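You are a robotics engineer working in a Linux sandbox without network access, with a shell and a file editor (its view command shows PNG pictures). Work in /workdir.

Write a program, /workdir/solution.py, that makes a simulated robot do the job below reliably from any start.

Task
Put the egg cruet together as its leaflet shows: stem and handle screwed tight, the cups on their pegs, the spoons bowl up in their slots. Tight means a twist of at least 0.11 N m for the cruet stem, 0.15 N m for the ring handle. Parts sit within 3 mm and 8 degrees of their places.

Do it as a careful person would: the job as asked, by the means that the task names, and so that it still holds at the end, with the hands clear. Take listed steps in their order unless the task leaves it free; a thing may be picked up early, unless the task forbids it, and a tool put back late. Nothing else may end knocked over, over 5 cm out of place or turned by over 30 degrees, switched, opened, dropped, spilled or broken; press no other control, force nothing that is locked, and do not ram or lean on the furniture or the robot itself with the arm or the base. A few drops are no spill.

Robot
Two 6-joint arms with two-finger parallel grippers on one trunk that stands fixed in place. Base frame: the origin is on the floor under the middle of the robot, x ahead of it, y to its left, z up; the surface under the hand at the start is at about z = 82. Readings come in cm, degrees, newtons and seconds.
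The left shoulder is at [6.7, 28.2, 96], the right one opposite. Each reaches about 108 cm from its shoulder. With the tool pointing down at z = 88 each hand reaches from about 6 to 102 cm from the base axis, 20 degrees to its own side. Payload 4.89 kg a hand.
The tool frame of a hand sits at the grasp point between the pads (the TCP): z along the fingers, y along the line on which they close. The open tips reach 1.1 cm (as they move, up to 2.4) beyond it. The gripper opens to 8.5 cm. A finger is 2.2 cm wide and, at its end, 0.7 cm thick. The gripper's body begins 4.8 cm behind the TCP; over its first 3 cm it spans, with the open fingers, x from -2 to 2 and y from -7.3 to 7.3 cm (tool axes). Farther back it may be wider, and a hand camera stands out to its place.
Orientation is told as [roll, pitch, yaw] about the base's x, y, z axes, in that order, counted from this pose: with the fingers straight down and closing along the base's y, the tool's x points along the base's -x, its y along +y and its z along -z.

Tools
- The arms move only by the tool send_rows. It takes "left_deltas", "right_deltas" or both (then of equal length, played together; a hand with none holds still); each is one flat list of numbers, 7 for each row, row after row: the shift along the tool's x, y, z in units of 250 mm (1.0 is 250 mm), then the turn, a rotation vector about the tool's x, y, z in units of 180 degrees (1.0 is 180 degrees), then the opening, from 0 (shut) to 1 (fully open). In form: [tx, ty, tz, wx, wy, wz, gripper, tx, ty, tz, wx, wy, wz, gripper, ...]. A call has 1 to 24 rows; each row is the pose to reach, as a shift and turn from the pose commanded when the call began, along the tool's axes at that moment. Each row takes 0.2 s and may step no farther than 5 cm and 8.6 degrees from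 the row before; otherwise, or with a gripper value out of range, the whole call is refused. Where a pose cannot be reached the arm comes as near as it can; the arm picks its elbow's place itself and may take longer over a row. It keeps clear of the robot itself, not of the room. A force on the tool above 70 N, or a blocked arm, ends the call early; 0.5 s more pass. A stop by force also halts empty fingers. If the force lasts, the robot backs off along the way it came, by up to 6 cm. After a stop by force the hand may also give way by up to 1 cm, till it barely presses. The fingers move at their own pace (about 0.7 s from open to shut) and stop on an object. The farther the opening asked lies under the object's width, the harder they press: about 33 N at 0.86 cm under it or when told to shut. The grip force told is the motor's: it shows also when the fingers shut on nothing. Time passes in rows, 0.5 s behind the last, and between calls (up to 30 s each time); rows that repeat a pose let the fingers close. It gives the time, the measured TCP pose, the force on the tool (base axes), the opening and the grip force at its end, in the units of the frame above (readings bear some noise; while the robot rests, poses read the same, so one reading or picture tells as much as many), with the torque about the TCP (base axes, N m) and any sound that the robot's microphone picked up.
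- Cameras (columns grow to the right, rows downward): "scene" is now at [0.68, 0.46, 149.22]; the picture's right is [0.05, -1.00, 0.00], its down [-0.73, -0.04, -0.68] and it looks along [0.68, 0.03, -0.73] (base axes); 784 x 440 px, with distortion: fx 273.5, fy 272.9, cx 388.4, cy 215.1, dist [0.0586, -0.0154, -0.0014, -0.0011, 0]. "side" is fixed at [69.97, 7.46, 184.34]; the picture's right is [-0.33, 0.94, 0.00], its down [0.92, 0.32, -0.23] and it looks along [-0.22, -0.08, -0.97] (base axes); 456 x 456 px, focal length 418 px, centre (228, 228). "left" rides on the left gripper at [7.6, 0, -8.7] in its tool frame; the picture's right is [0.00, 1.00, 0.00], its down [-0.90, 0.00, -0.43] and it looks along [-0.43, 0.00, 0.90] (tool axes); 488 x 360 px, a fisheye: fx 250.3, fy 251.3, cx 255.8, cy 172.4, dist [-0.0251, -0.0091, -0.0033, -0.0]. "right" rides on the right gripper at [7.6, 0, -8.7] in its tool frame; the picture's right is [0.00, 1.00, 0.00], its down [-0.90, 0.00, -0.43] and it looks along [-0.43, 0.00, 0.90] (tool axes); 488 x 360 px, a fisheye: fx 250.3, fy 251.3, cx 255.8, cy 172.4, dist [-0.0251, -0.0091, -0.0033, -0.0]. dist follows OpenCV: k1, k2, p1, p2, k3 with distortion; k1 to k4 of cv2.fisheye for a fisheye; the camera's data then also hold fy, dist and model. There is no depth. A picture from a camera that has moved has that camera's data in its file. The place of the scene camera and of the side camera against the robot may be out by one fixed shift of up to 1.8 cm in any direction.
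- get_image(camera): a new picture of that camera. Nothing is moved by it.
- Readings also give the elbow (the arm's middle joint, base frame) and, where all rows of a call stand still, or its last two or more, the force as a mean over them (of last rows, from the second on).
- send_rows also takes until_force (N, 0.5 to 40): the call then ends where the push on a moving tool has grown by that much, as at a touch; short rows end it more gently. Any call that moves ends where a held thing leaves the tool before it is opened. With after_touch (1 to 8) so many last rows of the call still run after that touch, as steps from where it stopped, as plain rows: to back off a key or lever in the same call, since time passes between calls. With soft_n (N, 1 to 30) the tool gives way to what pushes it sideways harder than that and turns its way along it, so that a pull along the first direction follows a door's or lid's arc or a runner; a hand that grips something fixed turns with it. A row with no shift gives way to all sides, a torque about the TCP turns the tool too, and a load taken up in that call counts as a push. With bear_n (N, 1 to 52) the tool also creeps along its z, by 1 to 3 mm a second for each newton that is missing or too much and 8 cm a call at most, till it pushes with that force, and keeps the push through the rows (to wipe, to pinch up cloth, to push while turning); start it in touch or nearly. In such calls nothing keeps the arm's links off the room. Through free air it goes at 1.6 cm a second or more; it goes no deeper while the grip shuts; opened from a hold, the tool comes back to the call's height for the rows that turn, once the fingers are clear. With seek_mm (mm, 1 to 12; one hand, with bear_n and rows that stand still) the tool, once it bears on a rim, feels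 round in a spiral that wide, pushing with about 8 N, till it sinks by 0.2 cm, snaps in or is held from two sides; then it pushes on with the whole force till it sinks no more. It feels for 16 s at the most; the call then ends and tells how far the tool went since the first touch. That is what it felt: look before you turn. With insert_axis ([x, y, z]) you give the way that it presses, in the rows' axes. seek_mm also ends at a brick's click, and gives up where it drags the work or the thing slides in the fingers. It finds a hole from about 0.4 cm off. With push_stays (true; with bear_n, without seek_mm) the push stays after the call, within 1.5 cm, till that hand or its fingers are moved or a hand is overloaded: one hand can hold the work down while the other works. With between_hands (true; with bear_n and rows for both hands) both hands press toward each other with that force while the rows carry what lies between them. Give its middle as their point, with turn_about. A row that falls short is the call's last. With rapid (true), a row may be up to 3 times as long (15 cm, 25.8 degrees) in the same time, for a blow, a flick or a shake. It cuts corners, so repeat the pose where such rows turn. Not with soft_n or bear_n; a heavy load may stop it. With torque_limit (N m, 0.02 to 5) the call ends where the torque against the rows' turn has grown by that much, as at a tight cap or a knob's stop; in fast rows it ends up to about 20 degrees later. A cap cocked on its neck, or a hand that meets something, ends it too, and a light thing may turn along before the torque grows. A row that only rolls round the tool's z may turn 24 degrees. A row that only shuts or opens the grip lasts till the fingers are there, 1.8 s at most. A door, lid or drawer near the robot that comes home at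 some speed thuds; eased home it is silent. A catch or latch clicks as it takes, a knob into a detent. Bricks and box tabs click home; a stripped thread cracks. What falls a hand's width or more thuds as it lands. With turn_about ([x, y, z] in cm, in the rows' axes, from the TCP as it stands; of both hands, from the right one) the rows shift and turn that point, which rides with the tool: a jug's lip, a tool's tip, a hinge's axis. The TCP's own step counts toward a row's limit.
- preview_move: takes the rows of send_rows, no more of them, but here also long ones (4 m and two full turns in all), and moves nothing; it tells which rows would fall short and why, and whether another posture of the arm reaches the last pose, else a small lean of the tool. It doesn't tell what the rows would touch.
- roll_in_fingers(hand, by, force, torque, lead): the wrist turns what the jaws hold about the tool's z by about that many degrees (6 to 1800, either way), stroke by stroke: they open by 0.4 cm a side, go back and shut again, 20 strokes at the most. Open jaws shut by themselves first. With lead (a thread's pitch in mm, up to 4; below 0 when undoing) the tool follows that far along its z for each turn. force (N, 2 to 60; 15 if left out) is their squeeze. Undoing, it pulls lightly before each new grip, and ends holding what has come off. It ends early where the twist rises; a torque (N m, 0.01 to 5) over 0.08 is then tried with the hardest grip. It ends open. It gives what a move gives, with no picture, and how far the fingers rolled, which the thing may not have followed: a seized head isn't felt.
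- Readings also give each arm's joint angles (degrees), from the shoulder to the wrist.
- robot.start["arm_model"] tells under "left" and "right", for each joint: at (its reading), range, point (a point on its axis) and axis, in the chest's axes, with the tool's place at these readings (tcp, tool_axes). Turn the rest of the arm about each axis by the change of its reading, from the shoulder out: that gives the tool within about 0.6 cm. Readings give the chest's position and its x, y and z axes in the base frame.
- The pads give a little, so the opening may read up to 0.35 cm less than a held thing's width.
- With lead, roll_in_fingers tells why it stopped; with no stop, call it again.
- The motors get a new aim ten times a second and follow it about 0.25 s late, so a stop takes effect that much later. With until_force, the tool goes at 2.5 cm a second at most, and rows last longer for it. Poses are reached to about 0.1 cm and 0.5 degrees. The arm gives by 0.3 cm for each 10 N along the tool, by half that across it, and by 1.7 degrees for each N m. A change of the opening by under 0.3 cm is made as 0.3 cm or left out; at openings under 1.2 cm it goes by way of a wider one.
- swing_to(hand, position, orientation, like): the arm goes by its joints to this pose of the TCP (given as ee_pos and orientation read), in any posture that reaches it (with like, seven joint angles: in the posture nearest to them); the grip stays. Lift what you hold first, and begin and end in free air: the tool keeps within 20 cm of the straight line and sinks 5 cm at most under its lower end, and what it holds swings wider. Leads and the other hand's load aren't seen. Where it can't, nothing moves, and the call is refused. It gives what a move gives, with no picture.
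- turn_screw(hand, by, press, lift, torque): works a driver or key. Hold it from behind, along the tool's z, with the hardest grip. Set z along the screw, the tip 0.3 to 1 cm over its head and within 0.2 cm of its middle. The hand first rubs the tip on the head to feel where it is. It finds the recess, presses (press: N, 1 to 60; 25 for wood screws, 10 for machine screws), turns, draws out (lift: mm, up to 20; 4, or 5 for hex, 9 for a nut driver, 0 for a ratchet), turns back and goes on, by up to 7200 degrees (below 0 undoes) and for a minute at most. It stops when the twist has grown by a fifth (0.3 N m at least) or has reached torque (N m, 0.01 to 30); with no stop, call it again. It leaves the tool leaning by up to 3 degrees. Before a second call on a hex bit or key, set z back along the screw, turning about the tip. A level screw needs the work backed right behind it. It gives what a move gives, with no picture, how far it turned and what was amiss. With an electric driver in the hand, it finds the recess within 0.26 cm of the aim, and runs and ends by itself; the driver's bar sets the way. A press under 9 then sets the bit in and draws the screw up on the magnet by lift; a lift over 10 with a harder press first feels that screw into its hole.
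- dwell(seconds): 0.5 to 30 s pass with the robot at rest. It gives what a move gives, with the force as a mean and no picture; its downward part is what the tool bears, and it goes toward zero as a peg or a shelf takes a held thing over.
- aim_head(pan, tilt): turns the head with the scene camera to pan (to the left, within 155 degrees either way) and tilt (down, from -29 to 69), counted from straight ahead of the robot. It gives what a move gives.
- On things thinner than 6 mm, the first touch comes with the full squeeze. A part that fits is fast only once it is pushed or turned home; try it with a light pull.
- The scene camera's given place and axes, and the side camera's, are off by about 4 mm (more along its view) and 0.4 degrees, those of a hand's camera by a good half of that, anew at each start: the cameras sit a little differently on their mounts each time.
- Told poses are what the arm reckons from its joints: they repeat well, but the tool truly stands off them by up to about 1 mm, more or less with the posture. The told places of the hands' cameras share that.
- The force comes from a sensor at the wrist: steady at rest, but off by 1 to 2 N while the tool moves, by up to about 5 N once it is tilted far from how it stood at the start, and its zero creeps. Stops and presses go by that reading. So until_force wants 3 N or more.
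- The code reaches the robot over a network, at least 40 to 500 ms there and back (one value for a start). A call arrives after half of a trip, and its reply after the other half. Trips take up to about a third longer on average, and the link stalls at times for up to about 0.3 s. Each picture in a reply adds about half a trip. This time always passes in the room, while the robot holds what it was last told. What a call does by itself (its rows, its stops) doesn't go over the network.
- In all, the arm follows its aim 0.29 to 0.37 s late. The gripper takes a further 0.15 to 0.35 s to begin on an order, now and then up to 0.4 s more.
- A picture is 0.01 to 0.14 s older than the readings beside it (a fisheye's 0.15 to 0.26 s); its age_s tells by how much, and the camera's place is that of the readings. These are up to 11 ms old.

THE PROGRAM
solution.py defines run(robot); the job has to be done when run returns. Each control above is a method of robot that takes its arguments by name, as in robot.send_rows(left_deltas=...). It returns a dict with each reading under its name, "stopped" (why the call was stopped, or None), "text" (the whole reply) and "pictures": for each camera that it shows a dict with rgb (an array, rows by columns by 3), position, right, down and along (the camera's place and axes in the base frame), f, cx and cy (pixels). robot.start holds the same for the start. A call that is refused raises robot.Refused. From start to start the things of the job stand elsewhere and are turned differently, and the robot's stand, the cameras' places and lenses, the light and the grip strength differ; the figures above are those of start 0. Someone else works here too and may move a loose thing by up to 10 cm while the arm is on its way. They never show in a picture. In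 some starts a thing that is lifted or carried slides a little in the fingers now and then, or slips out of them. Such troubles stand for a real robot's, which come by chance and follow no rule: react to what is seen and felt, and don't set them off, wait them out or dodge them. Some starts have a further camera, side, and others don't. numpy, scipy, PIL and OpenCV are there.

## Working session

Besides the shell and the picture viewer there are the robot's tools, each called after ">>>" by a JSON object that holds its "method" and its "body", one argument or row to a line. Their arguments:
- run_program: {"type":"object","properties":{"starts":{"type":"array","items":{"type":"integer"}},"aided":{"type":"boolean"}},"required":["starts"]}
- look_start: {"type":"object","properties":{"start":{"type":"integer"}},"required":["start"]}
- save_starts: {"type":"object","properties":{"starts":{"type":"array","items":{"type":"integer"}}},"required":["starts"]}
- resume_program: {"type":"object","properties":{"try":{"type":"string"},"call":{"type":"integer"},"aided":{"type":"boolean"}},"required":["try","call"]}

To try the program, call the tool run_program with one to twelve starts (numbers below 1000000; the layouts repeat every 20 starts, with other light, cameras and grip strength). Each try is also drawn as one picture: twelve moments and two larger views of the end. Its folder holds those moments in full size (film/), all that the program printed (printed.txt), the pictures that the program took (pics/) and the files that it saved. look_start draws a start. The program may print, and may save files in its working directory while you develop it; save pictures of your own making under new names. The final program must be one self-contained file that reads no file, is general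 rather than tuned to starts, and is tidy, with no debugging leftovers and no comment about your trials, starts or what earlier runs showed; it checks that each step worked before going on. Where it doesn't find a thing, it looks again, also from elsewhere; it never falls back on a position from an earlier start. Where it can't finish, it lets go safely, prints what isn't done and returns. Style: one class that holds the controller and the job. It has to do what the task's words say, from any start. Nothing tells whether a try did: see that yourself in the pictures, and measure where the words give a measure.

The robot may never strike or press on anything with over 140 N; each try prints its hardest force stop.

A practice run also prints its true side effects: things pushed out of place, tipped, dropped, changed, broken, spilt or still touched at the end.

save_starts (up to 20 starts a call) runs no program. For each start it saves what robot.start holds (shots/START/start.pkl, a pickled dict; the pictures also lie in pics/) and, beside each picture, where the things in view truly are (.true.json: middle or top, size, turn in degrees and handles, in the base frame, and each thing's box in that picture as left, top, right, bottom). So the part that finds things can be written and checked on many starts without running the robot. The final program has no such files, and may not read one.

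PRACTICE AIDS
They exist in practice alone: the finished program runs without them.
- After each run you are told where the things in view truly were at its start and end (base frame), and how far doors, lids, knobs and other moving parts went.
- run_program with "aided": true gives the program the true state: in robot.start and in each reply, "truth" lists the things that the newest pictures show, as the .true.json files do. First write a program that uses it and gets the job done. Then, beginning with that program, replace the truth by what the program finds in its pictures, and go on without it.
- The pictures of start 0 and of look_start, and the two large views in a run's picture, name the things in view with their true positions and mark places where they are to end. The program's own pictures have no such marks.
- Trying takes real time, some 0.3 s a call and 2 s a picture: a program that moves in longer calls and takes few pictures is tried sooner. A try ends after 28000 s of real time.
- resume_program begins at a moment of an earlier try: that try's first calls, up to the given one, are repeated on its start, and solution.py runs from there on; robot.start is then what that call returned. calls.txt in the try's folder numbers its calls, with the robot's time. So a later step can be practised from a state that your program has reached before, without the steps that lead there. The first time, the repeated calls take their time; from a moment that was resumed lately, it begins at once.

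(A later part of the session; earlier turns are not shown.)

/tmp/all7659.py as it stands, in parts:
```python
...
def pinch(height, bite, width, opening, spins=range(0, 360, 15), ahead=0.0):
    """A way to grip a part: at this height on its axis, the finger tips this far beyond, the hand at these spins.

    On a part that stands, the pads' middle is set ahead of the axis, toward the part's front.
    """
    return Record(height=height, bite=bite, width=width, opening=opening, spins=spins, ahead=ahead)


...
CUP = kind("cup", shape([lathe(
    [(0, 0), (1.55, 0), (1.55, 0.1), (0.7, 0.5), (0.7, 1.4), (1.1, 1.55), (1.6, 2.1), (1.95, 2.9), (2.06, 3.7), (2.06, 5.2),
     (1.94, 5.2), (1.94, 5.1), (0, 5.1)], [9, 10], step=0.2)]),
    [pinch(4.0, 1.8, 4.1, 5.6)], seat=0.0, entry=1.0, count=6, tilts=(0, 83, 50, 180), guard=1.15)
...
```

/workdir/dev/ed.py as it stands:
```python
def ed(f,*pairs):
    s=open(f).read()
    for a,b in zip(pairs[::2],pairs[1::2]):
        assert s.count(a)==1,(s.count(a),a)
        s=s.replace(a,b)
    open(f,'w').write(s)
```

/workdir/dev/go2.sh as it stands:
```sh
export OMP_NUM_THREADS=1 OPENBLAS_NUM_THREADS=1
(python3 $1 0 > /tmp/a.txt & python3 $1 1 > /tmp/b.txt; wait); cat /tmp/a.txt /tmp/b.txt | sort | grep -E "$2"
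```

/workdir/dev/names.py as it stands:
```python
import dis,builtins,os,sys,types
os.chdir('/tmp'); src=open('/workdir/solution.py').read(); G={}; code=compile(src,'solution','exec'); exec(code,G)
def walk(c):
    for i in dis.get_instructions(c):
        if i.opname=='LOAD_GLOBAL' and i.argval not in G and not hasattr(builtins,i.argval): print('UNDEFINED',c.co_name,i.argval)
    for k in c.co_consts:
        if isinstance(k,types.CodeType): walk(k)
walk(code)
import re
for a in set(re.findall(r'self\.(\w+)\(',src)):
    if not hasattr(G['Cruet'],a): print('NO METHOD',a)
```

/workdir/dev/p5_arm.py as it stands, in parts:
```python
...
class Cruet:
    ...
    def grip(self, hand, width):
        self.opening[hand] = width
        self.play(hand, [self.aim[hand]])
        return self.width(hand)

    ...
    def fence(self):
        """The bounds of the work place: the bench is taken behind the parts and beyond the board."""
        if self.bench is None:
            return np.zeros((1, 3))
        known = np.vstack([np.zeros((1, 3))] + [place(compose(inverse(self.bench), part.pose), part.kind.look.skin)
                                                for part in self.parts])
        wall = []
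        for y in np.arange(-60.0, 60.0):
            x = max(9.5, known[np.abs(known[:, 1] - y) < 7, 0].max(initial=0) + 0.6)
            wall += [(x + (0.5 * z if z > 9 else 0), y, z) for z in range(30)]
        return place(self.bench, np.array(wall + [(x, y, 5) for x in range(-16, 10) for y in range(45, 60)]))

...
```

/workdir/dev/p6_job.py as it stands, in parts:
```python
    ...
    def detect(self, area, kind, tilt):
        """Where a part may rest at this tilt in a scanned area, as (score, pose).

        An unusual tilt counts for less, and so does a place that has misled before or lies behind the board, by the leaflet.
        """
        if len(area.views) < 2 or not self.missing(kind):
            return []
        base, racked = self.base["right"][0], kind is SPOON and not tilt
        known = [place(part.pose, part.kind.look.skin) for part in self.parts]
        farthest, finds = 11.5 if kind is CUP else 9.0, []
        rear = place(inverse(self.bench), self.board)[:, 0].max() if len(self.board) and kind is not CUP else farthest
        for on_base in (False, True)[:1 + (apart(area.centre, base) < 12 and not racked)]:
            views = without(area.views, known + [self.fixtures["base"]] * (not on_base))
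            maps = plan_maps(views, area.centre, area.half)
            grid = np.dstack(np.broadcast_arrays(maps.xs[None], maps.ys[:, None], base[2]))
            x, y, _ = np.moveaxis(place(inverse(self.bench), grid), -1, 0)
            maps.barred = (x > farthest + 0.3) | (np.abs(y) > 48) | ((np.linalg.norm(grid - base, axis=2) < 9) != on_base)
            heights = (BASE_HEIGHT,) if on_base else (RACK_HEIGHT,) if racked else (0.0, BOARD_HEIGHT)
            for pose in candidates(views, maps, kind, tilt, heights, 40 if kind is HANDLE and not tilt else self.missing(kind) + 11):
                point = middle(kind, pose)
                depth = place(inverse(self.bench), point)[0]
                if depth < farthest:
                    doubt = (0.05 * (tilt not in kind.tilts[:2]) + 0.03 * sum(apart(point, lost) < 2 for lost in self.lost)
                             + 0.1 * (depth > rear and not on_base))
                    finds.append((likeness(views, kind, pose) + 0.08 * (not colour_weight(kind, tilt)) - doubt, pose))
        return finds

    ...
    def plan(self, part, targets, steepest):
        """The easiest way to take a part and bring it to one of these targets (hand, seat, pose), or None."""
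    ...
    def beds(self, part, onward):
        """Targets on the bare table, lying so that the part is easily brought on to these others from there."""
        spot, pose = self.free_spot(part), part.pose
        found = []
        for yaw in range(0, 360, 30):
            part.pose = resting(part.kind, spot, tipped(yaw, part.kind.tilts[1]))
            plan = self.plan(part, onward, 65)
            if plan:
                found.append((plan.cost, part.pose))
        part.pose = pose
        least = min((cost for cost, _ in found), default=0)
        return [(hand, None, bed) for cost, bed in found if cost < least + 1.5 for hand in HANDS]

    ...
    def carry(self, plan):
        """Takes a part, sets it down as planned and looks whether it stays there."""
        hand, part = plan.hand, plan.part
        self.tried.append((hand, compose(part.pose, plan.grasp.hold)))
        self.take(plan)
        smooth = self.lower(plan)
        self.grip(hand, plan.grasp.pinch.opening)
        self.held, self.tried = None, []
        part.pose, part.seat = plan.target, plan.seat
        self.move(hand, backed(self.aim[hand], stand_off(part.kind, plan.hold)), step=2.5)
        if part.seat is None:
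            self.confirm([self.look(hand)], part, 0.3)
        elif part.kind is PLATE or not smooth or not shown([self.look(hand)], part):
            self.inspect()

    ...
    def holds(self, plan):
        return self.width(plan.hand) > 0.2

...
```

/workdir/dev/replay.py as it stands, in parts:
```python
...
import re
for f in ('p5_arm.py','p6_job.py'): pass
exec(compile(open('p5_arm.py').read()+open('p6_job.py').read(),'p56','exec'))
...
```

View /workdir/v/a.png

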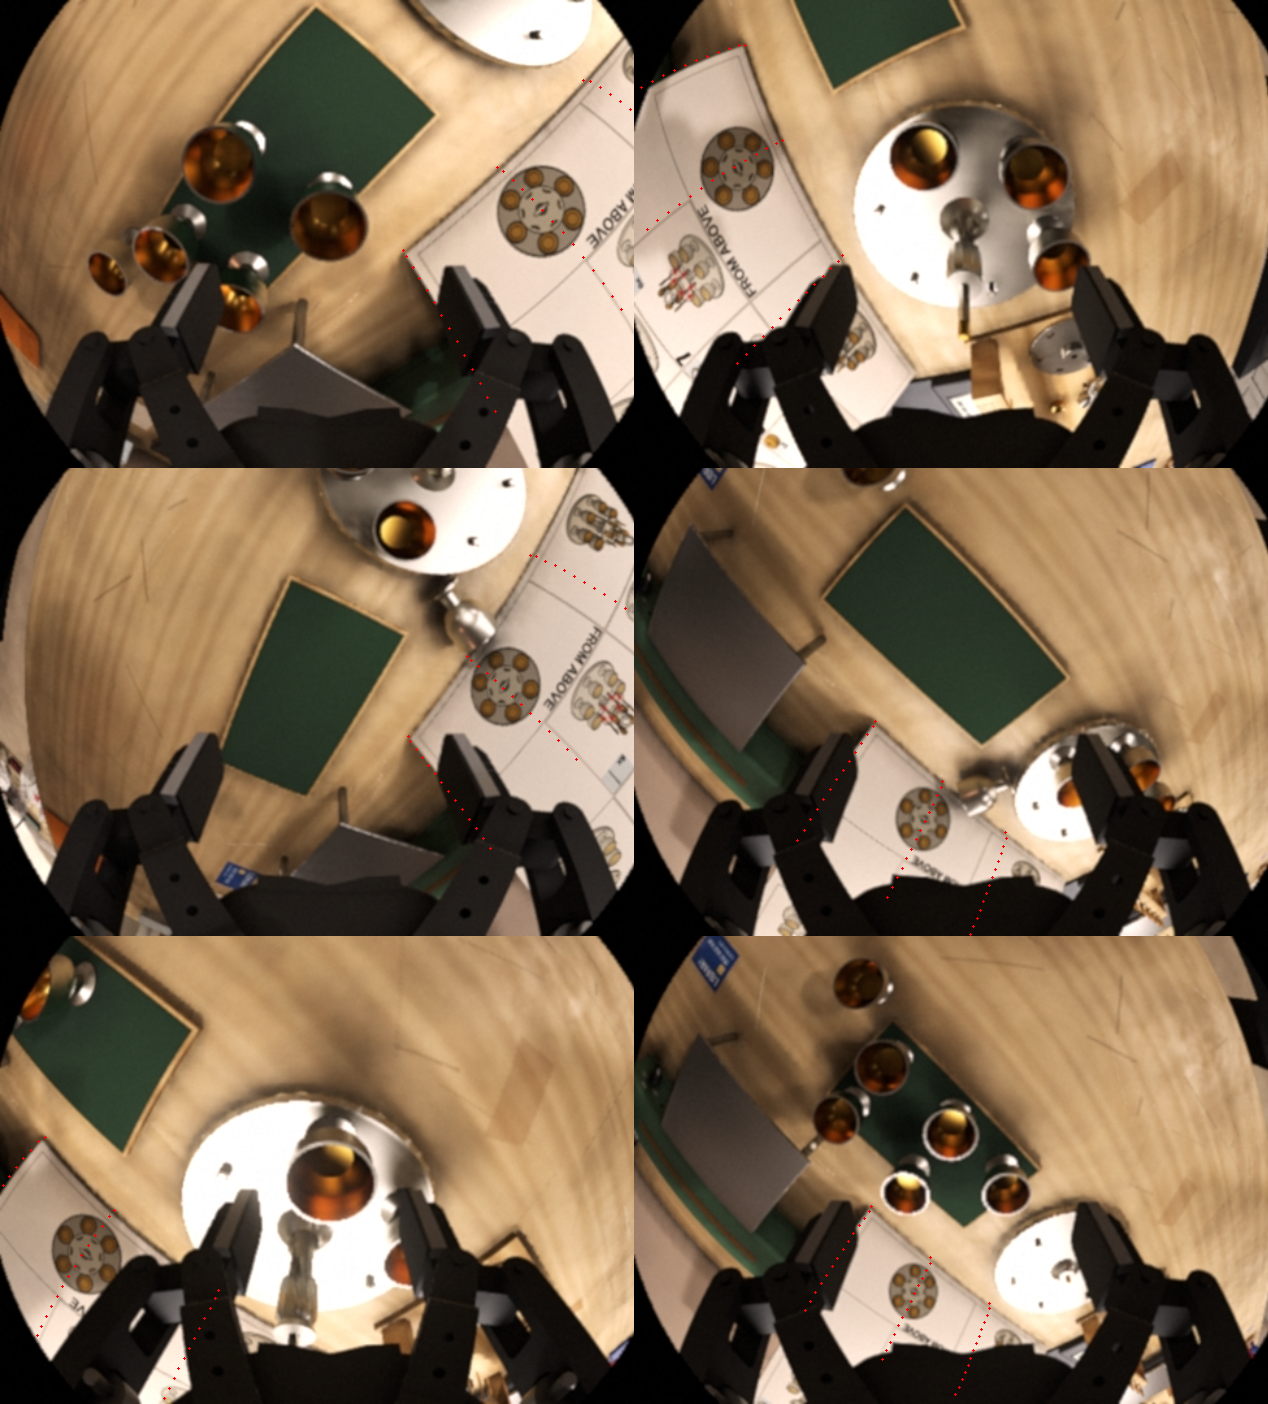

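```bash
cd /workdir/dev; python3 - <<'E'
from ed import ed
ed('p5_arm.py','''        """The bounds of the work place: the bench is taken behind the parts and beyond the board."""
''','''        """The bounds of the work place: the bench is taken behind the parts and beyond the board.

        Where a part lies by the leaflet, the hand may go as far as that, which leans back.
        """
''','''            wall += [(x + (0.5 * z if z > 9 else 0), y, z) for z in range(30)]
''','''            x, sheer = (12.0, 0) if x > 9.5 and -28 < y < 16 else (x, 9)
            wall += [(x + (0.5 * z if z > sheer else 0), y, z) for z in range(30)]
''')
ed('p6_job.py','''11.5 if kind is CUP else 9.0, []''','''11.5 if kind is CUP or self.lost else 9.0, []''',
'''        self.grip(hand, plan.grasp.pinch.opening)
        self.held, self.tried = None, []
        part.pose, part.seat = plan.target, plan.seat
''','''        self.held, self.tried = None, []
        part.pose, part.seat = plan.target, plan.seat
        self.grip(hand, plan.grasp.pinch.opening)
''','''        if plan:
            if self.holds(plan):
''','''        if plan:
            self.grip(hand, 0.0)
            if self.holds(plan):
''')
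E
./L 024_112 0 2000 'left the tool' 220; grep -n 'left the tool' -A8 ../runs/024_start112/log.txt | cut -c1-220 | head -60; cat fake.py
```

```text
!! lower Setback left the tool
!! carry Setback left the tool
!! fetch Setback left the tool
!! lower Setback stopped in row 8 (right hand): the held thing left the tool; the commanded pose is now the measured one
!! carry Setback stopped in row 8 (right hand): the held thing left the tool; the commanded pose is now the measured one
!! fetch Setback stopped in row 8 (right hand): the held thing left the tool; the commanded pose is now the measured one
252:    !! lower Setback left the tool
253:   !! carry Setback left the tool
254:  !! fetch Setback left the tool
255- > recover t=365
256-  > forget t=365 cup@<[ 69.67 -17.72  89.34] z[-0. -0.  1.] x[0.99 0.14 0.  ]>
257-  . t=367.1 r n=1  [69.63, -17.74, 93.81] [-0.3, 0.0, 38.4] F [0.0, -0.2, -0.1] Tz 0.03 w 1.48 
258-  . t=370.1 r n=6 {'until_force': 10} [69.64, -17.74, 98.89] [-0.3, 0.0, 38.3] F [1.0, -0.7, -0.5] Tz 0.0 w 1.48 
259- > fetch t=370 cup
260-  > hunt t=370 cup
261-   > survey t=370 [[ 69.66 -17.72  84.  ]] 27 [cup] 0.47
262-    . t=372.1 r n=4  [67.36, -21.02, 99.71] [0.0, 0.0, 55.1] F [0.3, -0.5, -0.5] Tz 0.02 w 8.53 
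--
451:    . t=548.5 r n=11  [73.98, -5.87, 98.46] [-0.5, -0.5, 5.3] F [0.1, -0.7, 0.0] Tz 0.03 w 2.33 STOP stopped in row 8 (right hand): the held thing left the tool; the commanded pose is now the measured one
452-    . TEXT heard: thud
453:    !! lower Setback stopped in row 8 (right hand): the held thing left the tool; the commanded pose is now the measured one
454:   !! carry Setback stopped in row 8 (right hand): the held thing left the tool; the commanded pose is now the measured one
455:  !! fetch Setback stopped in row 8 (right hand): the held thing left the tool; the commanded pose is now the measured one
456- > recover t=548
457-  > set_aside t=548 {hand=right part=cup@<[ 68.21 -25.76  82.95] z[0. 0. 1.] x[1. 0. 0.]> grasp={pinch={height=4.00 bite=1.80 width=4.10 opening=5.60 spins=range(0, 360, 15) ahead=0.00} spin=0 lean=0 hold=<[0.   0.  
458-   > lower t=548 {hand=right part=cup@<[ 68.21 -25.76  82.95] z[0. 0. 1.] x[1. 0. 0.]> grasp={pinch={height=4.00 bite=1.80 width=4.10 opening=5.60 spins=range(0, 360, 15) ahead=0.00} spin=0 lean=0 hold=<[0.   0.   4.
459-    . t=552.8 r n=14  [47.25, 3.19, 89.05] [-0.2, -0.1, 30.1] F [0.5, -0.5, 0.4] Tz 0.04 w 0.0 
460-    . view 65 right 
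461-    . TRUE hold0 cup true-model [14.45 -3.29 -1.09] tilt 0/0 yaw 121.0/30
462-    !! lower Setback the cup has left the fingers
463-   !! set_aside Setback the cup has left the fingers
"""kinematic dry run of the planner on stored stocks"""
import sys, pickle, time, glob, os
open('/tmp/all%s.py'%os.getpid(),'w').write(''.join(open(f).read() for f in sorted(glob.glob("/workdir/dev/p[1-6]_*.py")))); exec(compile(open('/tmp/all%s.py'%os.getpid()).read(),'/tmp/all%s.py'%os.getpid(),'exec'))
np.set_printoptions(suppress=True,precision=1,linewidth=200)
KK={k.name:k for k in STEPS}
class Robot:
    Refused=ValueError
    def __init__(s,state): s.start=state; s.s=dict(state); s.s['t']=0; s.s['stopped']=None
    def send_rows(s,**a):
        h='left' if 'left_deltas' in a else 'right'; R=np.reshape(a[h+'_deltas'],(-1,7)); assert len(R)<=24,len(R)
        p=np.array(s.s[h+'_ee_pos']); A=Rotation.from_euler('xyz',s.s[h+'_orientation'],degrees=True).as_matrix()@DOWN
        last=np.zeros(3),Rotation.identity()
        for r in R:
            q=r[:3]*25,Rotation.from_rotvec(r[3:6]*np.pi); w=(last[1].inv()*q[1]).as_rotvec(degrees=True)
            assert np.linalg.norm(q[0]-last[0])<=5 and np.linalg.norm(w)<=(24 if np.hypot(*w[:2])<.5 else 8.6),(w,q[0]-last[0]); last=q
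        s.s[h+'_ee_pos']=p+A@last[0]; s.s[h+'_orientation']=Rotation.from_matrix(A@last[1].as_matrix()@DOWN).as_euler('xyz',degrees=True)
        s.s[h+'_gripper_width']=max(R[-1,6]*8.5,s.w); s.s['t']+=.2*len(R)+.7; s.s['stopped']='torque' if 'torque_limit' in a else None; s.s[h+'_ft_torque']=[0,0,.4 if R[-1,6]==0 else 0]
        return dict(s.s)
    def dwell(s,seconds):
        for h in HANDS: s.s[h+'_ft_torque']=[0,0,.4 if s.c.opening[h]==0 else 0]
        return dict(s.s)
shown=lambda v,p:True
class Dry(Cruet):
    def look(s,h): return None
    def confirm(s,v,part,reach): return part.pose
    def check_hold(s,v,plan): pass
    def inspect(s): pass
    def slot_seen(s,v,t,a): return t
    def examine(s,kind,d,e): pass
    def rake(s,part):
        st=s.plan_rake(part); s.robot.w=0; Cruet.rake(s,part); s.out.append('RAKE %s %s %s yaw %.0f'%(part.kind.name,st[0][0],st[2],lean_and_yaw(st[0],st[1])[1]))
        part.pose=part.pose[0]+st[2]*.85,part.pose[1]; s.parts.append(part)
    def screw(s,part): s.robot.w=part.kind.pinches[0].width; Cruet.screw(s,part); s.out.append('screw '+s.busy[0]); part.pose=part.pose[0],turn(Z,s.hy)
    def carry(s,plan):
        part=plan.part; s.robot.w=plan.grasp.pinch.width; put=compose(plan.target,plan.grasp.hold)
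        if part.kind is SPOON: s.out.append('%s%s%.0f'%('>'*(part.seat is not None),plan.hand[0],plan.grasp.slant))
        elif plan.cost>8 or plan.seat is None: s.out.append('%s%s%s c%.0f'%(part.kind.name[:2],' ' if plan.seat is not None else '*' if standing(plan.target) else '_',plan.hand[0],plan.cost))
        Cruet.carry(s,plan)
    def hunt(s,kind): raise RuntimeError('hunt '+kind.name)
def dry(run,to=None,spin=0,hy=None):
    S=pickle.load(open(f'/workdir/runs/{run}/stock.pkl','rb')); r=Robot(S['state']); r.w=0; c=Dry(r); r.c=c; c.out=[]
    c.base,c.bench,c.fixtures=S['base'],S['bench'],S['fixtures']; c.busy='right'; parts=[(n,p) for n,p in S['parts'] if p[1][2,2]>.99 or not os.path.exists(f'/workdir/runs/{run}/close.pkl')]
    parts+=[(d[1],d[4]) for d in pickle.load(open('/workdir/dev/close_true.pkl','rb')) if d[0]==run]
    for t in pickle.load(open(f'/workdir/runs/{run}/truth.pkl','rb')) or []:
        if t['name']=='ring handle' and t['tilt']<5: parts=[x for x in parts if x[0]!='handle']+[('handle',(np.array(t['centre'])-2.9*Z,turn(Z,t['yaw'])))]
    parts+=[('cup',(c.spot(-14,-40,0),np.eye(3)))]*(6-sum(n=='cup' for n,p in parts))
    c.parts=[Record(kind=KK[n],pose=p,seat=None,tight=False) for n,p in parts]; c.hy=np.random.uniform(0,180) if hy is None else hy
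    if to is not None:
        ch=compose((at_height(to,TABLE),turn(Z,spin)),inverse((c.bench[0],np.eye(3)))); c.bench=compose(ch,c.bench); c.base={h:compose(ch,b) for h,b in c.base.items()}; c.fixtures={k:place(ch,f) for k,f in c.fixtures.items()}
        for p in c.parts: p.pose=compose(ch,p.pose)
    c.out.append('(%.0f,%.0f)y%.0f h%.0f'%(*c.bench[0][:2],bearing(c.bench[1][:,0]),c.hy)); c.note_rack(); t=time.time()
    try:
        for i in range(40):
            if c.undone(): c.advance(c.undone()[0])
    except (Setback,RuntimeError) as e: c.out.append('!!'+str(e))
    print(run[9:],'%.0fs cpu %.0f'%(c.state['t'],time.time()-t),'|'.join(c.out).replace('sp r 10/10','R').replace('sp l 10/10','L').replace('screw ','S'),flush=True); return c
if __name__=='__main__':
    R=[os.path.basename(r) for r in sorted(glob.glob('/workdir/runs/01[69]_*')+glob.glob('/workdir/runs/021_*')) if '019_start103' not in r]
    for run in (R[int(sys.argv[1])::2] if len(sys.argv[1])==1 else sys.argv[1:]): dry(run)
```

```bash
cd /workdir/dev; time timeout 560 bash go2.sh fake.py . | cut -c1-200
```

```text
100 425s cpu 20 (61,-2)y1 h102|Sl|ha*l c14|Sl|l0|l0|l0|l0|l0|l0
101 481s cpu 22 (65,-21)y-1 h97|Sr|cu*r c10|cu*r c10|ha*l c15|Sr|r0|r0|r5|r0|l5|r0
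102 420s cpu 19 (68,-13)y4 h86|Sr|cu*r c11|Sr|r0|r0|r5|r0|l5|l5
104 486s cpu 41 (65,-11)y-7 h90|Sl|co r c11|RAKE handle l [-3.2 -3.2  0. ] yaw -7|RAKE handle l [-4.3 -1.2  0. ] yaw -7|ha_l c2|ha*l c14|Sl|l0|l0|l0|l0|l0|l0
105 453s cpu 27 (61,-7)y3 h120|Sl|RAKE handle l [-4.5  0.   0. ] yaw 28|ha*l c13|Sl|l0|l0|l0|l0|r5|l0
106 453s cpu 21 (64,-7)y1 h67|Sl|cu*r c11|ha*l c16|Sl|l0|l0|l0|l0|l0|l0
107 514s cpu 28 (77,-8)y1 h81|Sr|cu*r c11|co l c12|RAKE handle l [-4.3 -1.2  0. ] yaw 1|ha*l c15|Sr|r5|l0|l5|l0|l15|>r0|l0
108 455s cpu 22 (60,-9)y2 h175|Sr|cu*r c11|ha*l c12|Sl|l0|l0|l0|l0|r0|l0
109 430s cpu 21 (65,-5)y7 h124|Sl|cu*r c11|Sr|r0|r0|r5|r5|l0|l0
110 433s cpu 19 (61,-19)y-1 h152|Sr|cu*r c10|co r c8|Sr|r0|r0|r5|r0|l5|r0
111 457s cpu 21 (61,-7)y3 h36|Sl|cu*r c9|cu*r c11|co r c10|Sr|r0|r0|r5|r0|l5|l0
112 420s cpu 19 (68,-3)y5 h167|Sl|ha*l c17|Sl|l0|l0|l0|l0|l0|l0
113 473s cpu 27 (68,-9)y-1 h123|Sl|cu*r c11|RAKE handle l [-3.9 -2.3  0. ] yaw -1|ha*l c15|Sl|l0|l0|l0|l0|l0|l0
114 497s cpu 24 (78,-7)y-5 h19|Sr|co l c12|ha_l c4|ha*l c14|Sr|l0|l5|l0|l0|l10|>r0|l0
115 510s cpu 21 (80,-7)y2 h94|Sr|cu*r c11|Sr|l0|l5|r25|>r0|l5|l15|>r0|l0
116 455s cpu 23 (59,-23)y-3 h141|Sr|ha_r c9|ha*r c14|Sr|r0|r0|r5|r0|l5|r0
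117 409s cpu 18 (69,-6)y6 h78|Sl|Sl|l0|l0|l0|l0|l0|l0
118 470s cpu 24 (58,-17)y-2 h44|Sr|cu*r c10|RAKE handle l [-3.2 -3.2  0. ] yaw -2|ha*l c16|Sr|r0|r0|r5|r0|l5|l0
119 463s cpu 33 (67,-1)y6 h83|Sl|RAKE handle l [-4.5  0.   0. ] yaw 6|ha_l c3|ha*l c14|Sl|l0|l0|l0|l0|l0|l0
120 423s cpu 18 (61,-2)y1 h89|Sl|ha*l c14|Sl|l0|l0|l0|l0|l0|l0
121 481s cpu 21 (65,-21)y-2 h19|Sr|cu*r c10|cu*r c10|ha*l c15|Sr|r0|r0|r5|r0|l5|r0
61 481s cpu 21 (65,-21)y-1 h4|Sr|cu*r c10|cu*r c10|ha*l c15|Sr|r0|r0|r5|r0|l5|r0
65 450s cpu 27 (61,-7)y3 h7|Sl|co r c8|RAKE handle l [-4.5  0.   0. ] yaw 28|ha*l c14|Sl|l0|l0|l0|l5|r5|l0
66 454s cpu 20 (64,-7)y0 h24|Sl|cu*r c11|ha*l c15|Sl|l0|l0|l0|l5|l0|l0
67 560s cpu 32 (77,-8)y1 h142|Sr|cu*r c11|RAKE collar l [-4.5  0.   0. ] yaw 1|RAKE handle l [-4.3 -1.2  0. ] yaw 1|ha*l c15|Sr|r5|l0|l5|l0|>r0|l0|>r0|l0
68 456s cpu 21 (60,-10)y2 h58|Sr|cu*r c11|ha*l c12|Sl|l0|l0|l0|l0|r0|l0
71 461s cpu 21 (61,-7)y3 h28|Sl|cu*r c8|cu*r c11|co r c10|Sr|r0|r0|l0|l0|r5|l0
73 471s cpu 27 (68,-9)y-1 h95|Sl|cu*r c11|RAKE handle l [-3.9 -2.3  0. ] yaw -1|ha*l c14|Sl|l0|l0|l0|l0|l0|l0
75 541s cpu 23 (80,-7)y2 h129|Sr|cu*r c11|Sr|l0|l5|r25|>r0|l5|>r5|l5|>r5|l0
78 468s cpu 25 (58,-17)y-2 h44|Sr|cu*r c10|RAKE handle l [-3.2 -3.2  0. ] yaw -2|ha*l c16|Sr|r0|r0|r0|r0|l5|l0
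83 512s cpu 35 (63,-27)y-6 h88|Sr|cu*r c10|cu_r c3|cu*r c10|RAKE handle r [-4.3  1.2  0. ] yaw 44|ha*l c14|Sr|r0|r0|r5|r0|r0|r0
real	6m20.090s
user	12m11.337s
sys	0m5.347s
```

```bash
cd /workdir/dev; ./mk.sh p1_head.py p2_geom.py p3_shape.py p4_parts.py p5_arm.py p6_job.py; python3 names.py; mkdir -p bak025; cp p?_*.py bak025/; cp ../solution.py bak025/; wc ../solution.py; grep -nE 'open\(|pickle|DEV|truth|inject' ../solution.py; python3 -c "import sys; sys.path.insert(0,'..'); import solution; print('ok')"; python3 -m pyflakes ../solution.py 2>&1 | head
```

```text
 1630 10697 85780 ../solution.py
ok
python3.13: No module named pyflakes
```

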